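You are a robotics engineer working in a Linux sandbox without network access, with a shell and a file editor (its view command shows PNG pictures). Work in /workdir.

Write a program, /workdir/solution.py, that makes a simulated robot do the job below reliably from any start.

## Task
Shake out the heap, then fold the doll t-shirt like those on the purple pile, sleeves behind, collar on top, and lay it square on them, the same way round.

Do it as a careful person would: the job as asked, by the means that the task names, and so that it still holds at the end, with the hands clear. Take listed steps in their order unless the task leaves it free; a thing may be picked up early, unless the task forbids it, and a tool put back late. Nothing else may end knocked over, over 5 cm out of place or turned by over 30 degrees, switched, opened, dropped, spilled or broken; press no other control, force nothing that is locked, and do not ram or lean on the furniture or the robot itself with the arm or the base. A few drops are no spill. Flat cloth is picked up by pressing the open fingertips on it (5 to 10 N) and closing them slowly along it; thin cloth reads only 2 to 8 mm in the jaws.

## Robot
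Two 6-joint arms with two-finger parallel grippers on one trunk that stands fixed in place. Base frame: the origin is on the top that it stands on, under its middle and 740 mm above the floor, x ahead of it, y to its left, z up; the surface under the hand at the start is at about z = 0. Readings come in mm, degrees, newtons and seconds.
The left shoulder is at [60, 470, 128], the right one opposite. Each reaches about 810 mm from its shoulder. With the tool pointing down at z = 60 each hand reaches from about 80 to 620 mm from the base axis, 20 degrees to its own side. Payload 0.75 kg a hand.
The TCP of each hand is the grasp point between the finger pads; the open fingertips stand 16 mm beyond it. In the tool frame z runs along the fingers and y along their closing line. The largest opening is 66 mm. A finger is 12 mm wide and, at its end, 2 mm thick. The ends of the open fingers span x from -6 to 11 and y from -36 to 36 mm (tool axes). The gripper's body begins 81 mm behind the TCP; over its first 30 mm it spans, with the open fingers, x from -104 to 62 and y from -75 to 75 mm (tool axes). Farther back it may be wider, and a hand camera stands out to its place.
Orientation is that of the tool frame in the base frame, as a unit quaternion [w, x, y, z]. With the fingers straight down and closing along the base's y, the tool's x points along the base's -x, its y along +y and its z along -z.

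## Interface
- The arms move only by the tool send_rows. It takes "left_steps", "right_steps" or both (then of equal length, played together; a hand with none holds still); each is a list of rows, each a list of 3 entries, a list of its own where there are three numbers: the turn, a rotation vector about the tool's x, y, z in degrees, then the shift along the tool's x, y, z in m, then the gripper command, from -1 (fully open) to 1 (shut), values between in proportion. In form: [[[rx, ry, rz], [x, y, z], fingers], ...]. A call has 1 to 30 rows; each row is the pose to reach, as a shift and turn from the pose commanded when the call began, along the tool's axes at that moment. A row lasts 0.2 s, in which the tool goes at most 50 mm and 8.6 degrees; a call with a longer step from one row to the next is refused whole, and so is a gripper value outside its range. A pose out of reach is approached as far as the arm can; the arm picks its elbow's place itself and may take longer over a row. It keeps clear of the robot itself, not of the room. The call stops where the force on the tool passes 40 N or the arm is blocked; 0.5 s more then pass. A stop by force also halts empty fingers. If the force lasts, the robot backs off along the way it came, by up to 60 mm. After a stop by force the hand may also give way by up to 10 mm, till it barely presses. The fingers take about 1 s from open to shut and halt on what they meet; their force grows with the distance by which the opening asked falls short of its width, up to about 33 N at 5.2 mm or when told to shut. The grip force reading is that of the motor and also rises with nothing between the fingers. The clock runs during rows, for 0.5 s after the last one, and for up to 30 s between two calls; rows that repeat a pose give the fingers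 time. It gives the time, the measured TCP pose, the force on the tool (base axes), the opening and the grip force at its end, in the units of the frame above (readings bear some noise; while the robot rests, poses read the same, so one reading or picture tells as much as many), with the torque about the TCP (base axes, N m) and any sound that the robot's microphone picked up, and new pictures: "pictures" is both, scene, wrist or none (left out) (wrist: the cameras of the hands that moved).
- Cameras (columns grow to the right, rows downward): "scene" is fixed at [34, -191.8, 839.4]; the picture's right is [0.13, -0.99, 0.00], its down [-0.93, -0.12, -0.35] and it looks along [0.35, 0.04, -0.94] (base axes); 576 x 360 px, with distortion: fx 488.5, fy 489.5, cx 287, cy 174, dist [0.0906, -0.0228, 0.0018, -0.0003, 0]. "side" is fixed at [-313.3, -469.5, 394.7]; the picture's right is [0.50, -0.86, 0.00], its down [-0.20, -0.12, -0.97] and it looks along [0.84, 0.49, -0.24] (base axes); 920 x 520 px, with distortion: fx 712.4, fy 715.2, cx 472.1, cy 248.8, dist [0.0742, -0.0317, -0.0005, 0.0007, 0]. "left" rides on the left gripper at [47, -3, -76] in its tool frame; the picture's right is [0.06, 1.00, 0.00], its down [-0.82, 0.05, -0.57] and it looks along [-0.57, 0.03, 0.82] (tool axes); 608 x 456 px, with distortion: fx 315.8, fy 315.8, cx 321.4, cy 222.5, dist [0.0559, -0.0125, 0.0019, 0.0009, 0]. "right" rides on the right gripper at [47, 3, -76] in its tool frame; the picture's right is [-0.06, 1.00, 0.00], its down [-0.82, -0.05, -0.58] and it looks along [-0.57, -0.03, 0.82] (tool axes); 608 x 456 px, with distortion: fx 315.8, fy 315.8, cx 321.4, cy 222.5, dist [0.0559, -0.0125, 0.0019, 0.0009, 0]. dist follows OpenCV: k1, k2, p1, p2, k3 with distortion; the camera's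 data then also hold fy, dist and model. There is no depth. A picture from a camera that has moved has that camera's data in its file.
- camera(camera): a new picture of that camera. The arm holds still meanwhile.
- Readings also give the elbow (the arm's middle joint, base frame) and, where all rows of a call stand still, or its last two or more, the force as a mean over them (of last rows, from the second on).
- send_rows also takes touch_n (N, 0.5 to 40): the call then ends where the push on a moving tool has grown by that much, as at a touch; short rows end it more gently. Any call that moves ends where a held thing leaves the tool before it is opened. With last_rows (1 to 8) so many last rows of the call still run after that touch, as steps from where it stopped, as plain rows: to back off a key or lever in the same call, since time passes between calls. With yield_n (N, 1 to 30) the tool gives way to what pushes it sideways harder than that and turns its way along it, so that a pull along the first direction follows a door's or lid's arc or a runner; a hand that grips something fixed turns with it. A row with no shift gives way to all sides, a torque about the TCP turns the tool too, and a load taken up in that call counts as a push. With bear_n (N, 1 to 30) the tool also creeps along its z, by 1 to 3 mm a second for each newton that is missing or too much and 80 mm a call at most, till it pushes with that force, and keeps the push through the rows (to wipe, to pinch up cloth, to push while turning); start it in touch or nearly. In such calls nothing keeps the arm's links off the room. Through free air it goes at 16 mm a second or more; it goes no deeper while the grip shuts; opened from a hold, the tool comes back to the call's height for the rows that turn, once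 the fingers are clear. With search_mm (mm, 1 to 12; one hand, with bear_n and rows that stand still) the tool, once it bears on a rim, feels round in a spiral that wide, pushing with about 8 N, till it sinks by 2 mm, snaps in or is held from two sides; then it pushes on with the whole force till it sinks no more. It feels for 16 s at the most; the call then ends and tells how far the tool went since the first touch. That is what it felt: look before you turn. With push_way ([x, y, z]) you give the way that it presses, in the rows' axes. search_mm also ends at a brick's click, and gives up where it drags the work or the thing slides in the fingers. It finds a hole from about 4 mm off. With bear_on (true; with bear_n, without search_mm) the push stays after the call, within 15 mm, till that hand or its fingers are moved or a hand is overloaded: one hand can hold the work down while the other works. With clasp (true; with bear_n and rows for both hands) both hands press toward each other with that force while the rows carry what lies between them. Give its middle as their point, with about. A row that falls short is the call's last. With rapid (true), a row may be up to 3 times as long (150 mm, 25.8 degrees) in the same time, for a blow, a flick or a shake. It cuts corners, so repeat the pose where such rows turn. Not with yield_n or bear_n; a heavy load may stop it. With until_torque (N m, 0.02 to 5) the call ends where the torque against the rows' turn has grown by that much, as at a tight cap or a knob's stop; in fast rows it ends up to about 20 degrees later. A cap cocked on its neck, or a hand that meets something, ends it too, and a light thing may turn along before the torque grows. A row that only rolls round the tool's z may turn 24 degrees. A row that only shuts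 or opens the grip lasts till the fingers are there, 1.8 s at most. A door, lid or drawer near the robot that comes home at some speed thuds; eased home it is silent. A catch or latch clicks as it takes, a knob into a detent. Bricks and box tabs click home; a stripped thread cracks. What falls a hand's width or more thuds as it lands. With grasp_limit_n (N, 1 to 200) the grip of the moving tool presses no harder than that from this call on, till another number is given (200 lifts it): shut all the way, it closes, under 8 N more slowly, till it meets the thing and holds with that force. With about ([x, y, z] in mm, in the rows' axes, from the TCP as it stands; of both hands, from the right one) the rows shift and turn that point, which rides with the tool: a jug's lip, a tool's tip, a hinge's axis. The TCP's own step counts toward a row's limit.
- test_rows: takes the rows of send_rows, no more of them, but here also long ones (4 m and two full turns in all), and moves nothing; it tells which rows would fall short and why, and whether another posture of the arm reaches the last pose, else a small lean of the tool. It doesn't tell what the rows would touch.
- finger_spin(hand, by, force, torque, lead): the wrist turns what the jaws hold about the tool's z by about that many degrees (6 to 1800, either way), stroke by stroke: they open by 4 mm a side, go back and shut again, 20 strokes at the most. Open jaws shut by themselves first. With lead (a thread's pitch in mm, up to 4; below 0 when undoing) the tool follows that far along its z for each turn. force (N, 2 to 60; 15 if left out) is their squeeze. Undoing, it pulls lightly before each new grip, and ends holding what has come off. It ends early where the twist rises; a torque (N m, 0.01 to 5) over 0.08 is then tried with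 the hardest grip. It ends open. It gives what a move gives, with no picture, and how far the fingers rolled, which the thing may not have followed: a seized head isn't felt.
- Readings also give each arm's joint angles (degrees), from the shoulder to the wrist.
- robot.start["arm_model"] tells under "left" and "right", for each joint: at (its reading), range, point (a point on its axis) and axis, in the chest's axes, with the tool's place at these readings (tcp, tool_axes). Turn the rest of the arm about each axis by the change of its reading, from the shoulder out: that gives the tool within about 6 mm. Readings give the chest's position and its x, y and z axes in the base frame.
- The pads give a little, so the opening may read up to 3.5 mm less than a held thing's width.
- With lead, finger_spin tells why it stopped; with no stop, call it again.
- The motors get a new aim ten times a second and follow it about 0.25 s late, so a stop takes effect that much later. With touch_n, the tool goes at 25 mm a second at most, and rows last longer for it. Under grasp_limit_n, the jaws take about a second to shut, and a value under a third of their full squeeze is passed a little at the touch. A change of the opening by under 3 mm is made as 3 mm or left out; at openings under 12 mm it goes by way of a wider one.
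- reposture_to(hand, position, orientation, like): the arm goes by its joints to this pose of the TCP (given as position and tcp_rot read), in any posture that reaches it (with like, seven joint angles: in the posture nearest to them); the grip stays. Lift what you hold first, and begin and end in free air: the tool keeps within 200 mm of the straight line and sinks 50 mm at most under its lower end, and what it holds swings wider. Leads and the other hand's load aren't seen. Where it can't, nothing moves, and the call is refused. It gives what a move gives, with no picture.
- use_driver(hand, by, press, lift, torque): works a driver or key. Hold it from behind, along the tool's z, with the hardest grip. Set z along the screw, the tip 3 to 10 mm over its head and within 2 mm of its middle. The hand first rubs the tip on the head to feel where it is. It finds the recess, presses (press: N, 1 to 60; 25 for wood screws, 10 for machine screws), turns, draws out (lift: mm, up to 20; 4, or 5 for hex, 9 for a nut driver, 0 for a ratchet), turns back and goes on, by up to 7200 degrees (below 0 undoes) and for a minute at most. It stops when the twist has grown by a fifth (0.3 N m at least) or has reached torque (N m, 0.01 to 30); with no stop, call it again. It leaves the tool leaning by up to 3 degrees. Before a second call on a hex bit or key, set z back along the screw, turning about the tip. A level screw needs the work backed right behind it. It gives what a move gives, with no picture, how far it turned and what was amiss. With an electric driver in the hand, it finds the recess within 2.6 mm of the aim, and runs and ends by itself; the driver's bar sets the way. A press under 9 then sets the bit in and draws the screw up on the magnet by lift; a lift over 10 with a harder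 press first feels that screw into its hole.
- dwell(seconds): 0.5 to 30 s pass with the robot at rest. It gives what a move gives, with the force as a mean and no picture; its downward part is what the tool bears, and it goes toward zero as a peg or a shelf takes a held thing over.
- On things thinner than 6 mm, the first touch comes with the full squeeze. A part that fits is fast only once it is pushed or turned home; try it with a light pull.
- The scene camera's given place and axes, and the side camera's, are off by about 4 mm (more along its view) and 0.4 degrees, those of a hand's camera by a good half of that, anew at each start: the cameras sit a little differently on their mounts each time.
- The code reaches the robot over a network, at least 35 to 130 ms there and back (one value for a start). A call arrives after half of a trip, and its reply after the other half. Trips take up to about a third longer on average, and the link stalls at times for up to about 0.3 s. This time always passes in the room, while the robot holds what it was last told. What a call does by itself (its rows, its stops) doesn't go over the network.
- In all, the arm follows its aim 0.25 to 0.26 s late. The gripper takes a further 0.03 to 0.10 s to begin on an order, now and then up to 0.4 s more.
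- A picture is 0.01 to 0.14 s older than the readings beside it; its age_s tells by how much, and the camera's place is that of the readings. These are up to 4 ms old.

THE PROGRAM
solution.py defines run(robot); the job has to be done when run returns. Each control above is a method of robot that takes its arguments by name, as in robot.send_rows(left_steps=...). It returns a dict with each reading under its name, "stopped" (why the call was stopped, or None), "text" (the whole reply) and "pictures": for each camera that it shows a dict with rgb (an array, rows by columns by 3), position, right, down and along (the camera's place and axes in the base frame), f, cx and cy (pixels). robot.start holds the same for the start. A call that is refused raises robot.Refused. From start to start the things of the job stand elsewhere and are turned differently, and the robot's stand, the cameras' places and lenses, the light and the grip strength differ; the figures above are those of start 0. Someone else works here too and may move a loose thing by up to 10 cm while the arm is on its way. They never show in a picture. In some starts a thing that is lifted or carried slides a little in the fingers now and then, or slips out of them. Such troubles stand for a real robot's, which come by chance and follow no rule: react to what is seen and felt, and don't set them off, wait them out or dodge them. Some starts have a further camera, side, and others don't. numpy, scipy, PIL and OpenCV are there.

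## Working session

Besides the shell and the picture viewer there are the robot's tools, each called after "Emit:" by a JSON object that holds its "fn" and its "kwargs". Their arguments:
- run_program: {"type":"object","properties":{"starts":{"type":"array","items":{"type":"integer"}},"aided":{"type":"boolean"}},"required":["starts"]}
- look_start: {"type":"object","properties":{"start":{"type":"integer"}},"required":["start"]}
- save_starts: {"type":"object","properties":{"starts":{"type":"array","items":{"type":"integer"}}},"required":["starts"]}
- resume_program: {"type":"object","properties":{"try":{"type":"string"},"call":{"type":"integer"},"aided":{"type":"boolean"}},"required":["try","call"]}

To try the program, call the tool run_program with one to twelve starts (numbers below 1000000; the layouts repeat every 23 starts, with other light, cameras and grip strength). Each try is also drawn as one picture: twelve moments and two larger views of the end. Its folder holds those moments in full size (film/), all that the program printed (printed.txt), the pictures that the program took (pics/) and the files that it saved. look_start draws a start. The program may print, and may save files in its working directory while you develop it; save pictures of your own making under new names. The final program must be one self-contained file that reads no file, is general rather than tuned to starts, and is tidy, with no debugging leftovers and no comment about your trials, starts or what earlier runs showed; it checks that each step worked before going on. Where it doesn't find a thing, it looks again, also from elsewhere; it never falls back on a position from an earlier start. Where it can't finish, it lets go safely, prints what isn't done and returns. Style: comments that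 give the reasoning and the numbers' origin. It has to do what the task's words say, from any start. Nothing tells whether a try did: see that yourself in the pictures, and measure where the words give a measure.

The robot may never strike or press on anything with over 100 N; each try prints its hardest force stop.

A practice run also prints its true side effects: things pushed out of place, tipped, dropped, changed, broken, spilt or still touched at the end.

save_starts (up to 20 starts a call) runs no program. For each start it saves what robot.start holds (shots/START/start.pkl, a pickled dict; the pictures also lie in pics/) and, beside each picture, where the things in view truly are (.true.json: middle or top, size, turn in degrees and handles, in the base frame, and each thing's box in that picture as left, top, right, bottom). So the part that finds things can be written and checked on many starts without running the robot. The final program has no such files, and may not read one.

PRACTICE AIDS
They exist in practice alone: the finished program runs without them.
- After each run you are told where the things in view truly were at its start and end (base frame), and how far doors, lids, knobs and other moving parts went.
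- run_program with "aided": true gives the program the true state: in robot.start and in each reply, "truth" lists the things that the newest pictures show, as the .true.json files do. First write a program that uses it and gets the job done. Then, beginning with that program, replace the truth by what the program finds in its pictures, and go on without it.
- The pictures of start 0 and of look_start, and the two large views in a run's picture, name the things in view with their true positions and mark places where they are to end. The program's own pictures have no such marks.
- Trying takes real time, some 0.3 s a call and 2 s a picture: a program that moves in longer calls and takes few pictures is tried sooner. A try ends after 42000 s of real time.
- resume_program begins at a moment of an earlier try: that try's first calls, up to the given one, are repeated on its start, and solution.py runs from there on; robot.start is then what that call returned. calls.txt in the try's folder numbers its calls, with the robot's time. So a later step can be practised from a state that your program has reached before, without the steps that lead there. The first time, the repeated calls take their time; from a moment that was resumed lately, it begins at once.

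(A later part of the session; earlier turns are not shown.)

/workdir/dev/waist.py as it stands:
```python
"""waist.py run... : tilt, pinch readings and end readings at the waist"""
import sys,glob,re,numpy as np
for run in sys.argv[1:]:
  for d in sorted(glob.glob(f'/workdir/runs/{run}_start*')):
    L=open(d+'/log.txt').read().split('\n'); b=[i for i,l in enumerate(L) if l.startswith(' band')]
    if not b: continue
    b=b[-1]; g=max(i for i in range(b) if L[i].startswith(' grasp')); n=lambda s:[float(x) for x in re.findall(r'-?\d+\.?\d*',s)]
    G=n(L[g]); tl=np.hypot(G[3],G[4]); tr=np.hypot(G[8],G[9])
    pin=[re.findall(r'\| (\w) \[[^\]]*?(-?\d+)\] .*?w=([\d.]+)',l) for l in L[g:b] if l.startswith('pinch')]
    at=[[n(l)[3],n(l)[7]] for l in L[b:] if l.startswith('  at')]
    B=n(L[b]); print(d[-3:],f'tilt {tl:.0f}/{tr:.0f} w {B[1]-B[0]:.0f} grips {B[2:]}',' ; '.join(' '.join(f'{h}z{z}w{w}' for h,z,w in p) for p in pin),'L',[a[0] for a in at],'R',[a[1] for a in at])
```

Emit:
{"fn": "run_program", "kwargs": {"starts": [13,14,16,17,18,21,22,23,24,154,155,158], "aided": true}}

```text
start 13: the program ran to its end; ended at 274 s after 137 calls; force stops 0; side effects: none; picture: runs/039_start13/film.png
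truly, at the start (base frame, mm): purple doll t-shirt middle [307.0, -136.0, 21.0], its own corners (two of the hem, then the upper outer ends) [[258.0, -223.0, 2.0], [306.0, -201.0, 21.0], [411.0, -202.0, 3.0], [257.0, -50.0, 1.0]], the middle of its top edge [397.0, -153.0, 8.0], 26% lying open; blue eye middle [314.0, 353.0, 64.0], turned -90.0 degrees; folded doll t-shirt middle [430.0, -455.0, 30.0], turned -65.0 degrees; blue eye middle [314.0, 317.0, 64.0], turned -90.0 degrees; folded doll t-shirt middle [436.0, -443.0, 10.0], turned -67.0 degrees; leaflet middle [589.0, 335.0, 133.0], turned -90.0 degrees; scrap tray middle [235.0, 200.0, 11.0], turned -86.0 degrees
truly, at the end (base frame, mm): purple doll t-shirt middle [421.0, -451.0, 53.0], its own corners (two of the hem, then the upper outer ends) [[443.0, -367.0, 46.0], [480.0, -417.0, 48.0], [435.0, -390.0, 49.0], [460.0, -466.0, 52.0]], the middle of its top edge [511.0, -419.0, 43.0], 28% lying open; blue eye middle [314.0, 353.0, 64.0], turned -90.0 degrees; blue eye middle [314.0, 317.0, 64.0], turned -90.0 degrees; scrap tray middle [235.0, 200.0, 11.0], turned -86.0 degrees; leaflet middle [589.0, 335.0, 133.0], turned -90.0 degrees; folded doll t-shirt middle [426.0, -446.0, 30.0], turned -63.0 degrees; folded doll t-shirt middle [424.0, -445.0, 10.0], turned -61.0 degrees

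start 14: the program ran to its end; ended at 253 s after 138 calls; force stops 0; side effects: none; picture: runs/039_start14/film.png
truly, at the start (base frame, mm): purple doll t-shirt middle [361.0, -126.0, 21.0], its own corners (two of the hem, then the upper outer ends) [[334.0, -223.0, 2.0], [375.0, -190.0, 21.0], [477.0, -165.0, 3.0], [291.0, -55.0, 1.0]], the middle of its top edge [452.0, -121.0, 8.0], 27% lying open; folded doll t-shirt middle [405.0, -473.0, 30.0], turned -120.0 degrees; scrap tray middle [235.0, 200.0, 11.0], turned -86.0 degrees; folded doll t-shirt middle [413.0, -474.0, 10.0], turned -123.0 degrees
truly, at the end (base frame, mm): purple doll t-shirt middle [394.0, -477.0, 52.0], its own corners (two of the hem, then the upper outer ends) [[473.0, -490.0, 46.0], [429.0, -540.0, 50.0], [444.0, -480.0, 50.0], [417.0, -503.0, 49.0]], the middle of its top edge [476.0, -517.0, 37.0], 29% lying open; blue eye middle [314.0, 317.0, 64.0], turned -90.0 degrees; scrap tray middle [235.0, 200.0, 11.0], turned -86.0 degrees; leaflet middle [589.0, 335.0, 133.0], turned -90.0 degrees; folded doll t-shirt middle [396.0, -468.0, 30.0], turned -121.0 degrees; folded doll t-shirt middle [391.0, -473.0, 10.0], turned -118.0 degrees

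start 16: the program ran to its end; ended at 262 s after 136 calls; force stops 0; side effects: none; picture: runs/039_start16/film.png
truly, at the start (base frame, mm): purple doll t-shirt middle [380.0, -126.0, 21.0], its own corners (two of the hem, then the upper outer ends) [[356.0, -224.0, 2.0], [396.0, -190.0, 21.0], [498.0, -161.0, 3.0], [308.0, -57.0, 1.0]], the middle of its top edge [471.0, -118.0, 8.0], 26% lying open; blue eye middle [314.0, 353.0, 64.0], turned -90.0 degrees; blue eye middle [314.0, 317.0, 64.0], turned -90.0 degrees; leaflet middle [589.0, 335.0, 133.0], turned -90.0 degrees; folded doll t-shirt middle [386.0, -427.0, 30.0], turned -117.0 degrees; folded doll t-shirt middle [394.0, -429.0, 10.0], turned -120.0 degrees; scrap tray middle [235.0, 200.0, 11.0], turned -86.0 degrees
truly, at the end (base frame, mm): purple doll t-shirt middle [372.0, -424.0, 53.0], its own corners (two of the hem, then the upper outer ends) [[448.0, -424.0, 51.0], [425.0, -466.0, 50.0], [418.0, -432.0, 46.0], [390.0, -444.0, 52.0]], the middle of its top edge [454.0, -464.0, 40.0], 28% lying open; blue eye middle [314.0, 353.0, 64.0], turned -90.0 degrees; blue eye middle [314.0, 317.0, 64.0], turned -90.0 degrees; scrap tray middle [235.0, 200.0, 11.0], turned -86.0 degrees; leaflet middle [589.0, 335.0, 133.0], turned -90.0 degrees; folded doll t-shirt middle [362.0, -410.0, 30.0], turned -118.0 degrees; folded doll t-shirt middle [359.0, -416.0, 10.0], turned -117.0 degrees

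start 17: the program ran to its end; ended at 236 s after 127 calls; force stops 0; side effects: none; picture: runs/039_start17/film.png
truly, at the start (base frame, mm): purple doll t-shirt middle [285.0, -181.0, 21.0], its own corners (two of the hem, then the upper outer ends) [[215.0, -253.0, 2.0], [266.0, -244.0, 21.0], [368.0, -272.0, 3.0], [258.0, -85.0, 1.0]], the middle of its top edge [368.0, -220.0, 8.0], 27% lying open; blue eye middle [314.0, 353.0, 64.0], turned -90.0 degrees; folded doll t-shirt middle [312.0, -421.0, 30.0], turned -98.0 degrees; blue eye middle [314.0, 317.0, 64.0], turned -90.0 degrees; folded doll t-shirt middle [320.0, -426.0, 10.0], turned -101.0 degrees; leaflet middle [589.0, 335.0, 133.0], turned -90.0 degrees; scrap tray middle [235.0, 200.0, 11.0], turned -86.0 degrees
truly, at the end (base frame, mm): purple doll t-shirt middle [289.0, -423.0, 52.0], its own corners (two of the hem, then the upper outer ends) [[369.0, -382.0, 47.0], [348.0, -459.0, 50.0], [347.0, -423.0, 46.0], [319.0, -463.0, 54.0]], the middle of its top edge [377.0, -442.0, 41.0], 31% lying open; blue eye middle [314.0, 353.0, 64.0], turned -90.0 degrees; blue eye middle [314.0, 317.0, 64.0], turned -90.0 degrees; scrap tray middle [235.0, 200.0, 11.0], turned -86.0 degrees; leaflet middle [589.0, 335.0, 133.0], turned -90.0 degrees; folded doll t-shirt middle [292.0, -418.0, 30.0], turned -105.0 degrees; folded doll t-shirt middle [304.0, -427.0, 10.0], turned -101.0 degrees

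start 18: the program ran to its end; ended at 240 s after 107 calls; force stops 0; side effects: doll pile was pushed out of place; picture: runs/039_start18/film.png
truly, at the start (base frame, mm): purple doll t-shirt middle [368.0, -197.0, 21.0], its own corners (two of the hem, then the upper outer ends) [[308.0, -277.0, 2.0], [358.0, -261.0, 21.0], [463.0, -275.0, 3.0], [329.0, -105.0, 1.0]], the middle of its top edge [455.0, -224.0, 8.0], 26% lying open; blue eye middle [314.0, 353.0, 64.0], turned -90.0 degrees; blue eye middle [314.0, 317.0, 64.0], turned -90.0 degrees; folded doll t-shirt middle [418.0, -426.0, 30.0], turned -80.0 degrees; folded doll t-shirt middle [427.0, -415.0, 10.0], turned -83.0 degrees; leaflet middle [589.0, 335.0, 133.0], turned -90.0 degrees; scrap tray middle [235.0, 200.0, 11.0], turned -86.0 degrees
truly, at the end (base frame, mm): purple doll t-shirt middle [497.0, -52.0, 7.0], its own corners (two of the hem, then the upper outer ends) [[337.0, -117.0, 2.0], [366.0, -169.0, 2.0], [556.0, 15.0, 1.0], [587.0, -35.0, 5.0]], the middle of its top edge [626.0, 25.0, 2.0], 51% lying open; blue eye middle [314.0, 353.0, 64.0], turned -90.0 degrees; blue eye middle [314.0, 317.0, 64.0], turned -90.0 degrees; scrap tray middle [235.0, 200.0, 11.0], turned -86.0 degrees; leaflet middle [589.0, 335.0, 133.0], turned -90.0 degrees; folded doll t-shirt middle [256.0, -193.0, 30.0], turned -61.0 degrees; folded doll t-shirt middle [257.0, -198.0, 10.0], turned -61.0 degrees
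Not done: a move was refused: the controller broke the call off; the robot may have moved

start 21: the program ran to its end; ended at 252 s after 141 calls; force stops 0; side effects: none; picture: runs/039_start21/film.png
truly, at the start (base frame, mm): purple doll t-shirt middle [416.0, -178.0, 21.0], its own corners (two of the hem, then the upper outer ends) [[342.0, -246.0, 2.0], [394.0, -240.0, 21.0], [494.0, -273.0, 3.0], [395.0, -81.0, 1.0]], the middle of its top edge [496.0, -222.0, 8.0], 27% lying open; folded doll t-shirt middle [393.0, -377.0, 30.0], turned -109.0 degrees; scrap tray middle [285.0, 200.0, 11.0], turned -86.0 degrees; folded doll t-shirt middle [401.0, -383.0, 10.0], turned -112.0 degrees; blue eye middle [364.0, 317.0, 64.0], turned -90.0 degrees; blue eye middle [364.0, 353.0, 64.0], turned -90.0 degrees
truly, at the end (base frame, mm): purple doll t-shirt middle [402.0, -391.0, 52.0], its own corners (two of the hem, then the upper outer ends) [[475.0, -352.0, 46.0], [458.0, -415.0, 48.0], [448.0, -425.0, 52.0], [415.0, -430.0, 61.0]], the middle of its top edge [488.0, -413.0, 32.0], 29% lying open; blue eye middle [364.0, 353.0, 64.0], turned -90.0 degrees; blue eye middle [364.0, 317.0, 64.0], turned -90.0 degrees; scrap tray middle [285.0, 200.0, 11.0], turned -86.0 degrees; leaflet middle [639.0, 335.0, 133.0], turned -90.0 degrees; folded doll t-shirt middle [394.0, -381.0, 30.0], turned -110.0 degrees; folded doll t-shirt middle [393.0, -391.0, 10.0], turned -108.0 degrees

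start 22: the program ran to its end; ended at 264 s after 136 calls; force stops 0; side effects: none; picture: runs/039_start22/film.png
truly, at the start (base frame, mm): purple doll t-shirt middle [342.0, -105.0, 21.0], its own corners (two of the hem, then the upper outer ends) [[256.0, -156.0, 2.0], [309.0, -160.0, 21.0], [400.0, -213.0, 3.0], [342.0, -5.0, 1.0]], the middle of its top edge [412.0, -164.0, 8.0], 26% lying open; folded doll t-shirt middle [307.0, -406.0, 30.0], turned -66.0 degrees; folded doll t-shirt middle [313.0, -394.0, 10.0], turned -69.0 degrees; scrap tray middle [235.0, 200.0, 11.0], turned -86.0 degrees
truly, at the end (base frame, mm): purple doll t-shirt middle [300.0, -420.0, 51.0], its own corners (two of the hem, then the upper outer ends) [[356.0, -355.0, 46.0], [375.0, -425.0, 50.0], [356.0, -420.0, 48.0], [339.0, -439.0, 53.0]], the middle of its top edge [382.0, -376.0, 43.0], 32% lying open; blue eye middle [314.0, 317.0, 64.0], turned -90.0 degrees; scrap tray middle [235.0, 200.0, 11.0], turned -86.0 degrees; leaflet middle [589.0, 335.0, 133.0], turned -90.0 degrees; folded doll t-shirt middle [314.0, -407.0, 30.0], turned -65.0 degrees; folded doll t-shirt middle [316.0, -399.0, 10.0], turned -68.0 degrees

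start 23: the program ran to its end; ended at 262 s after 133 calls; force stops 0; side effects: none; picture: runs/039_start23/film.png
truly, at the start (base frame, mm): purple doll t-shirt middle [400.0, -124.0, 21.0], its own corners (two of the hem, then the upper outer ends) [[365.0, -219.0, 2.0], [409.0, -189.0, 21.0], [513.0, -171.0, 3.0], [336.0, -47.0, 1.0]], the middle of its top edge [491.0, -125.0, 8.0], 26% lying open; folded doll t-shirt middle [313.0, -485.0, 30.0], turned -68.0 degrees; folded doll t-shirt middle [319.0, -473.0, 10.0], turned -70.0 degrees; scrap tray middle [235.0, 200.0, 11.0], turned -86.0 degrees
truly, at the end (base frame, mm): purple doll t-shirt middle [290.0, -493.0, 50.0], its own corners (two of the hem, then the upper outer ends) [[335.0, -406.0, 47.0], [360.0, -495.0, 51.0], [319.0, -461.0, 45.0], [317.0, -529.0, 54.0]], the middle of its top edge [382.0, -471.0, 42.0], 32% lying open; scrap tray middle [235.0, 200.0, 11.0], turned -86.0 degrees; leaflet middle [589.0, 335.0, 133.0], turned -90.0 degrees; folded doll t-shirt middle [309.0, -480.0, 30.0], turned -68.0 degrees; folded doll t-shirt middle [317.0, -467.0, 10.0], turned -71.0 degrees

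start 24: the program ran to its end; ended at 223 s after 124 calls; force stops 0; side effects: none; picture: runs/039_start24/film.png
truly, at the start (base frame, mm): purple doll t-shirt middle [340.0, -197.0, 21.0], its own corners (two of the hem, then the upper outer ends) [[264.0, -264.0, 2.0], [317.0, -258.0, 21.0], [416.0, -293.0, 3.0], [320.0, -99.0, 1.0]], the middle of its top edge [419.0, -243.0, 8.0], 27% lying open; blue eye middle [314.0, 353.0, 64.0], turned -90.0 degrees; blue eye middle [314.0, 317.0, 64.0], turned -90.0 degrees; leaflet middle [589.0, 335.0, 133.0], turned -90.0 degrees; folded doll t-shirt middle [398.0, -467.0, 30.0], turned -112.0 degrees; scrap tray middle [235.0, 200.0, 11.0], turned -86.0 degrees; folded doll t-shirt middle [406.0, -472.0, 10.0], turned -114.0 degrees
truly, at the end (base frame, mm): purple doll t-shirt middle [401.0, -472.0, 52.0], its own corners (two of the hem, then the upper outer ends) [[486.0, -451.0, 51.0], [453.0, -514.0, 50.0], [447.0, -478.0, 45.0], [426.0, -478.0, 50.0]], the middle of its top edge [481.0, -514.0, 36.0], 31% lying open; blue eye middle [314.0, 353.0, 64.0], turned -90.0 degrees; blue eye middle [314.0, 317.0, 64.0], turned -90.0 degrees; scrap tray middle [235.0, 200.0, 11.0], turned -86.0 degrees; leaflet middle [589.0, 335.0, 133.0], turned -90.0 degrees; folded doll t-shirt middle [398.0, -465.0, 30.0], turned -111.0 degrees; folded doll t-shirt middle [393.0, -470.0, 10.0], turned -106.0 degrees

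start 154: the program ran to its end; ended at 246 s after 137 calls; force stops 1, the hardest at 40 N; side effects: none; picture: runs/039_start154/film.png
truly, at the start (base frame, mm): purple doll t-shirt middle [380.0, -126.0, 21.0], its own corners (two of the hem, then the upper outer ends) [[356.0, -224.0, 2.0], [396.0, -190.0, 21.0], [498.0, -162.0, 3.0], [308.0, -57.0, 1.0]], the middle of its top edge [471.0, -118.0, 8.0], 26% lying open; folded doll t-shirt middle [386.0, -427.0, 30.0], turned -117.0 degrees; blue eye middle [314.0, 353.0, 64.0], turned -90.0 degrees; folded doll t-shirt middle [394.0, -429.0, 10.0], turned -120.0 degrees; blue eye middle [314.0, 317.0, 64.0], turned -90.0 degrees; leaflet middle [589.0, 335.0, 133.0], turned -90.0 degrees; scrap tray middle [235.0, 200.0, 11.0], turned -86.0 degrees
truly, at the end (base frame, mm): purple doll t-shirt middle [378.0, -436.0, 52.0], its own corners (two of the hem, then the upper outer ends) [[455.0, -431.0, 48.0], [424.0, -487.0, 47.0], [432.0, -422.0, 47.0], [389.0, -464.0, 53.0]], the middle of its top edge [443.0, -492.0, 26.0], 29% lying open; blue eye middle [314.0, 353.0, 64.0], turned -90.0 degrees; blue eye middle [314.0, 317.0, 64.0], turned -90.0 degrees; scrap tray middle [235.0, 200.0, 11.0], turned -86.0 degrees; leaflet middle [589.0, 335.0, 133.0], turned -90.0 degrees; folded doll t-shirt middle [363.0, -413.0, 30.0], turned -123.0 degrees; folded doll t-shirt middle [360.0, -417.0, 10.0], turned -120.0 degrees

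start 155: the program ran to its end; ended at 226 s after 115 calls; force stops 0; side effects: none; picture: runs/039_start155/film.png
truly, at the start (base frame, mm): purple doll t-shirt middle [285.0, -181.0, 21.0], its own corners (two of the hem, then the upper outer ends) [[215.0, -253.0, 2.0], [266.0, -244.0, 21.0], [368.0, -272.0, 3.0], [258.0, -85.0, 1.0]], the middle of its top edge [368.0, -221.0, 8.0], 27% lying open; folded doll t-shirt middle [312.0, -421.0, 30.0], turned -98.0 degrees; blue eye middle [314.0, 353.0, 64.0], turned -90.0 degrees; folded doll t-shirt middle [320.0, -426.0, 10.0], turned -101.0 degrees; blue eye middle [314.0, 317.0, 64.0], turned -90.0 degrees; leaflet middle [589.0, 335.0, 133.0], turned -90.0 degrees; scrap tray middle [235.0, 200.0, 11.0], turned -86.0 degrees
truly, at the end (base frame, mm): purple doll t-shirt middle [286.0, -421.0, 52.0], its own corners (two of the hem, then the upper outer ends) [[369.0, -390.0, 46.0], [345.0, -466.0, 49.0], [329.0, -398.0, 48.0], [307.0, -462.0, 54.0]], the middle of its top edge [377.0, -434.0, 41.0], 29% lying open; blue eye middle [314.0, 353.0, 64.0], turned -90.0 degrees; blue eye middle [314.0, 317.0, 64.0], turned -90.0 degrees; scrap tray middle [235.0, 200.0, 11.0], turned -86.0 degrees; leaflet middle [589.0, 335.0, 133.0], turned -90.0 degrees; folded doll t-shirt middle [278.0, -415.0, 30.0], turned -103.0 degrees; folded doll t-shirt middle [303.0, -426.0, 10.0], turned -101.0 degrees

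start 158: the program ran to its end; ended at 222 s after 116 calls; force stops 0; side effects: none; picture: runs/039_start158/film.png
truly, at the start (base frame, mm): purple doll t-shirt middle [371.0, -115.0, 21.0], its own corners (two of the hem, then the upper outer ends) [[328.0, -205.0, 2.0], [374.0, -180.0, 21.0], [479.0, -174.0, 3.0], [316.0, -32.0, 1.0]], the middle of its top edge [462.0, -126.0, 8.0], 27% lying open; folded doll t-shirt middle [371.0, -375.0, 30.0], turned -110.0 degrees; folded doll t-shirt middle [379.0, -380.0, 10.0], turned -113.0 degrees; scrap tray middle [235.0, 200.0, 11.0], turned -86.0 degrees
truly, at the end (base frame, mm): purple doll t-shirt middle [371.0, -377.0, 53.0], its own corners (two of the hem, then the upper outer ends) [[449.0, -374.0, 50.0], [422.0, -420.0, 51.0], [404.0, -383.0, 45.0], [381.0, -416.0, 54.0]], the middle of its top edge [453.0, -418.0, 40.0], 28% lying open; scrap tray middle [235.0, 200.0, 11.0], turned -86.0 degrees; leaflet middle [589.0, 335.0, 133.0], turned -90.0 degrees; folded doll t-shirt middle [372.0, -378.0, 30.0], turned -117.0 degrees; folded doll t-shirt middle [370.0, -379.0, 10.0], turned -116.0 degrees
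```

```bash
cd /workdir; tail -14 runs/039_start18/log.txt | cut -c1-170; tail -8 runs/039_start18/calls.txt; ls runs/039_start18; echo; grep -n -B8 -A8 "TEXT" runs/039_start154/log.txt | cut -c1-150 | tail -30; python3 dev/flare.py 039
```

```text
 down [ 1 -4  3]
  e [-2 -8  3] 8.2
   tilt 10.0 flip 0.0
PILE [ 270 -192] 30.0 4.7 0.9
  off [ 7 -8  2] with [-5  1] 1.2
BROUGHT 1.4 [18 -8  2] 197.3
 grasp [('left', ([480, -20]), -62, ([ 14, -26])), ('right', ([ 524, -106]), -62, ([-12,  22]))]
 offset right [-18   6] 97.2
   NEAR 17.9 [468 -19  -3] [504 -97  18]
 gauge left at [12 42] offset [-14  14] was [-3 11] 3.7
 gauge right at [  1 -49] offset [-15   9] was [-13  14] 8.8
 gauge left at [-0 43] offset [-12  20] was [-14  14] 3.3
 gauge right at [  1 -49] offset [-14   9] was [-15   9] 8.8
HALT a move was refused: the controller broke the call off; the robot may have moved
99 209.7 s send_rows
100 210.5 s send_rows
101 212.9 s send_rows
102 215.2 s send_rows
103 215.3 s camera
104 215.4 s camera
105 235.3 s send_rows
106 239.9 s send_rows
calls.txt
film
film.png
log.txt
pics
printed.txt
solution.py

73- force [2 7 3] [ 88  51   0  45 -24  58  31]
74-dragged t=184.6 | l [ 156 -193   58] e=[ 6  5 -9] w=7.0 | r [ 208 -287   58] e=[ 0  1 -4] w=8.4
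75- roll [7, 8] ends [([-73,  47]), ([-73, -50])]
76-TOP [81 17 12] 5.8 [-138  -88] [69 79]
77-LAID {'name': 'purple doll t-shirt', 'centre': [241.0, -220.0, 52.0], 'corners': [[147.0, -183.0, 52.0], [196.0, -310.0, 56.0], [353.0, -256.0, 41.
78-OVER -6.4
79-  plan 704.5 [(0, 97, 14), (3, 295, -68)]
80- down [2 1 6]
81:   TEXT stopped in row 2 (right hand): the force on the tool passed  [4 6 4] [ 148 -266   30]
82-  e [-66 -19   8] 8.0
83-  e [-123  -43    8] 8.0
84-   tilt 10.0 flip 0.0
85-PILE [ 244 -208] 25.0 5.7 1.0
86-  off [-110   15  -15] with [-3 -8] 0.0
87-  plan 722.4 [(0, 136, 0), (3, 283, -51)]
88- down [-3 -1  3]
89-  e [-7 -9  1] 7.6
13 72.0 strip [148, 136, 138] fold w 121 at (-75,-12) 7deg | sh 85 -65 neck (83,5) | hem +47 22 a 47 57 | top 81 w 3.4 5.5
14 72.0 strip [151, 146, 146] fold w 139 at (-102,-1) -10deg | sh 44 -103 neck (63,-24) | hem +-3 -16 a 50 34 | top 70 w 4.8 6.1
154 72.0 strip [142, 134, 136] fold w 136 at (-102,-5) -4deg | sh 54 -85 neck (56,-21) | hem +18 -5 a 38 34 | top 74 w 7.0 8.4
155 84.0 strip [151, 144, 145] fold w 145 at (-95,-4) -3deg | sh 75 -82 neck (70,-2) | hem +13 -9 a 55 45 | top 71 w 5.0 6.3
158 84.0 strip [142, 134, 137] fold w 129 at (-91,-6) 1deg | sh 83 -60 neck (79,7) | hem +25 2 a 54 54 | top 71 w 6.8 6.6
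16 72.0 strip [134, 137, 145] fold w 128 at (-97,-14) -4deg | sh 57 -85 neck (72,-20) | hem +0 -2 a 53 46 | top 74 w 5.3 5.9
17 84.0 strip [160, 144, 139] fold w 141 at (-84,1) -4deg | sh 96 -96 neck (78,-2) | hem +23 -9 a 56 56 | top 79 w 4.6 6.0
21 84.0 strip [147, 133, 136] fold w 121 at (-87,2) -9deg | sh 48 -102 neck (81,-30) | hem +3 -15 a 57 48 | top 75 w 7.0 8.0
22 72.0 strip [148, 156, 150] fold w 157 at (-95,13) -7deg | sh 70 -111 neck (67,-7) | hem +-3 -17 a 56 45 | top 69 w 7.2 7.5
23 72.0 strip [156, 147, 147] fold w 146 at (-99,-4) 1deg | sh 79 -78 neck (72,4) | hem +33 -1 a 46 44 | top 68 w 6.1 7.2
24 84.0 strip [156, 148, 149] fold w 142 at (-95,-5) -3deg | sh 73 -83 neck (68,-9) | hem +17 1 a 52 45 | top 73 w 4.8 7.2
```

```bash
cd /workdir && python3 dev/waist.py 039 | cut -c1-200; for s in 13 14 16 17 21 22 23 24 154 155 158; do echo -n "$s: "; grep -E "OVER|TROUBLE|HALT|MID|STEER|^TOP" runs/039_start$s/log.txt | sed -E 's/ +/ /g' | tr '\n' '|'; grep HELD runs/039_start$s/log.txt | grep -o "neck.\{0,24\}" ; echo; done | grep .; python3 dev/topv.py 039 13,14,16,17,21,22,23,24,154,155,158 1.0 6 both
```

```text
t13 tilt 30/25 w 135 grips [-1.0, 32.0, 3.0, -46.0, -4.9, 12.0, -0.5, -4.0, 30.0, 5.0, -43.0] lz11w3.8 rz0w5.6 ; lz11w3.4 ; lz11w3.4 L [3.4, 3.4, 3.4, 3.4, 3.4] R [5.5, 5.5, 5.5, 5.5, 5.5]
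t14 tilt 30/20 w 144 grips [4.0, 49.0, -3.0, -51.0, -3.4, 9.3, 7.1, 5.0, 45.0, 1.0, -48.0] lz9w6.1 rz7w6.1 L [4.8, 4.8, 4.8, 4.8, 4.8] R [6.1, 6.1, 6.1, 6.1, 6.1]
154 tilt 30/25 w 133 grips [-1.0, 44.0, -1.0, -44.0, 1.8, 7.3, 9.0, -6.0, 41.0, 1.0, -44.0] lz7w7.5 rz8w8.7 L [7.0, 7.0, 7.0, 7.0, 7.0] R [8.4, 8.4, 8.4, 8.4, 8.4]
155 tilt 30/20 w 142 grips [3.0, 49.0, -2.0, -50.0, -0.6, 10.4, 3.2, 3.0, 45.0, 0.0, -49.0] lz10w7.6 rz3w6.5 L [5.0, 5.0, 5.0, 5.0, 5.0] R [6.1, 6.1, 6.1, 6.3, 6.3]
158 tilt 34/20 w 133 grips [4.0, 40.0, 1.0, -50.0, -4.3, 6.6, 2.7, 8.0, 36.0, 3.0, -49.0] lz6w7.3 rz2w6.8 L [6.6, 6.6, 6.6, 6.6, 6.8] R [6.6, 6.6, 6.6, 6.6, 6.6]
t16 tilt 35/20 w 135 grips [-0.0, 44.0, 1.0, -45.0, -0.6, 8.4, 7.6, -4.0, 39.0, 3.0, -43.0] lz8w5.6 rz7w5.9 L [5.3, 5.3, 5.3, 5.3, 5.3] R [5.9, 5.9, 5.9, 5.9, 5.9]
t17 tilt 30/20 w 143 grips [1.0, 41.0, -1.0, -48.0, -1.8, 9.4, 3.0, -4.0, 37.0, 1.0, -48.0] lz9w4.1 rz3w6.1 ; lz9w8.0 L [4.6, 4.6, 4.6, 4.6, 4.6] R [6.0, 6.0, 6.0, 6.0, 6.0]
t21 tilt 30/25 w 132 grips [-2.0, 47.0, -2.0, -45.0, 0.6, 15.0, 8.8, -5.0, 42.0, -0.0, -43.0] lz14w7.4 rz8w8.3 L [7.0, 7.0, 7.0, 7.0, 7.0] R [8.0, 8.0, 8.0, 8.0, 8.0]
t22 tilt 30/20 w 155 grips [-2.0, 53.0, 3.0, -55.0, -10.9, 4.8, 4.4, 3.0, 50.0, 5.0, -53.0] lz4w7.8 rz4w7.5 L [7.2, 7.2, 7.2, 7.2, 7.2] R [7.2, 7.2, 7.2, 7.5, 7.5]
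t23 tilt 30/20 w 147 grips [2.0, 46.0, -0.0, -52.0, 0.7, 4.0, 6.8, 2.0, 43.0, 1.0, -51.0] lz4w6.7 rz6w7.5 L [6.1, 6.1, 6.1, 6.1, 6.1] R [7.0, 7.0, 7.0, 7.0, 7.2]
t24 tilt 30/21 w 148 grips [4.0, 49.0, -0.0, -50.0, -1.5, 7.2, 0.8, 0.0, 45.0, 2.0, -48.0] lz7w6.4 rz0w7.2 L [4.8, 4.8, 4.8, 4.8, 4.8] R [7.0, 7.0, 7.0, 7.0, 7.2]
13: MID [-1 -3 -1] 2.7|STEER [110 -24 -2] 3.1 7.4|TOP [92 2 7] 4.3 [-91 -70] [95 92]|OVER 10.9|TOP [ 93 -15 1] 4.2 [-90 -79] [89 92]|OVER 6.5|neck [[100, -25, 36]] centre
14: MID [-6 0 -2] 2.0|STEER [ 97 -37 -4] 3.9 0.0|TOP [ 86 -19 -7] 2.1 [-100 -102] [88 80]|OVER -19.5|TOP [88 2 0] 2.0 [-100 -90] [88 80]|OVER -5.7|neck [[103, -18, 32]] centre
16: MID [-1 -1 -2] 2.2|STEER [104 -13 3] 4.2 0.0|TOP [ 83 -22 -3] 4.2 [-115 -94] [81 80]|OVER -18.3|TOP [84 1 5] 3.3 [-114 -79] [86 80]|OVER -3.6|neck [[121, -10, 32]] centre
17: MID [ 0 -0 0] 2.2|STEER [100 -20 0] 2.9 6.2|TOP [82 7 8] 3.0 [-95 -90] [84 92]|OVER 0.9|neck [[104, -15, 37]] centre
21: MID [-4 -4 -2] 2.1|STEER [108 -35 -9] 3.6 0.0|TOP [ 91 -19 -2] 4.3 [ -98 -101] [87 73]|OVER -21.2|TOP [96 -2 3] 4.4 [-98 -81] [89 86]|OVER -5.1|neck [[118, -29, 40]] centre
22: MID [-1 -1 -1] 2.1|STEER [100 9 -1] 3.4 -2.7|TOP [78 10 1] 2.0 [-100 -103] [77 83]|OVER -10.0|TOP [79 12 1] 2.3 [-99 -97] [79 84]|OVER -6.9|neck [[89, 1, 41]] centre [[
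23: MID [-3 -4 -5] 2.4|STEER [103 4 -1] 3.5 0.0|TOP [79 4 1] 2.2 [-104 -83] [78 95]|OVER 10.6|TOP [ 77 -15 -5] 2.4 [-106 -96] [79 90]|OVER -2.7|neck [[93, -1, 38]] centre [
24: MID [-1 -2 -2] 2.3|STEER [ 94 -28 -1] 4.1 0.0|TOP [80 -4 1] 3.2 [-107 -90] [77 88]|OVER -1.1|neck [[109, -18, 32]] centre
154: MID [-6 -2 -5] 2.2|STEER [ 89 -26 -8] 4.6 0.0|TOP [81 17 12] 5.8 [-138 -88] [69 79]|OVER -6.4|neck [[127, -27, 20]] centre
155: MID [1 1 2] 2.7|STEER [101 -4 1] 3.3 1.3|TOP [83 1 1] 2.4 [-109 -85] [81 79]|OVER -0.1|neck [[116, -2, 30]] centre 
158: MID [-5 -3 -1] 2.1|STEER [106 2 3] 3.5 0.0|TOP [85 4 4] 2.2 [-96 -75] [86 81]|OVER 1.0|neck [[104, 1, 38]] centre [
```

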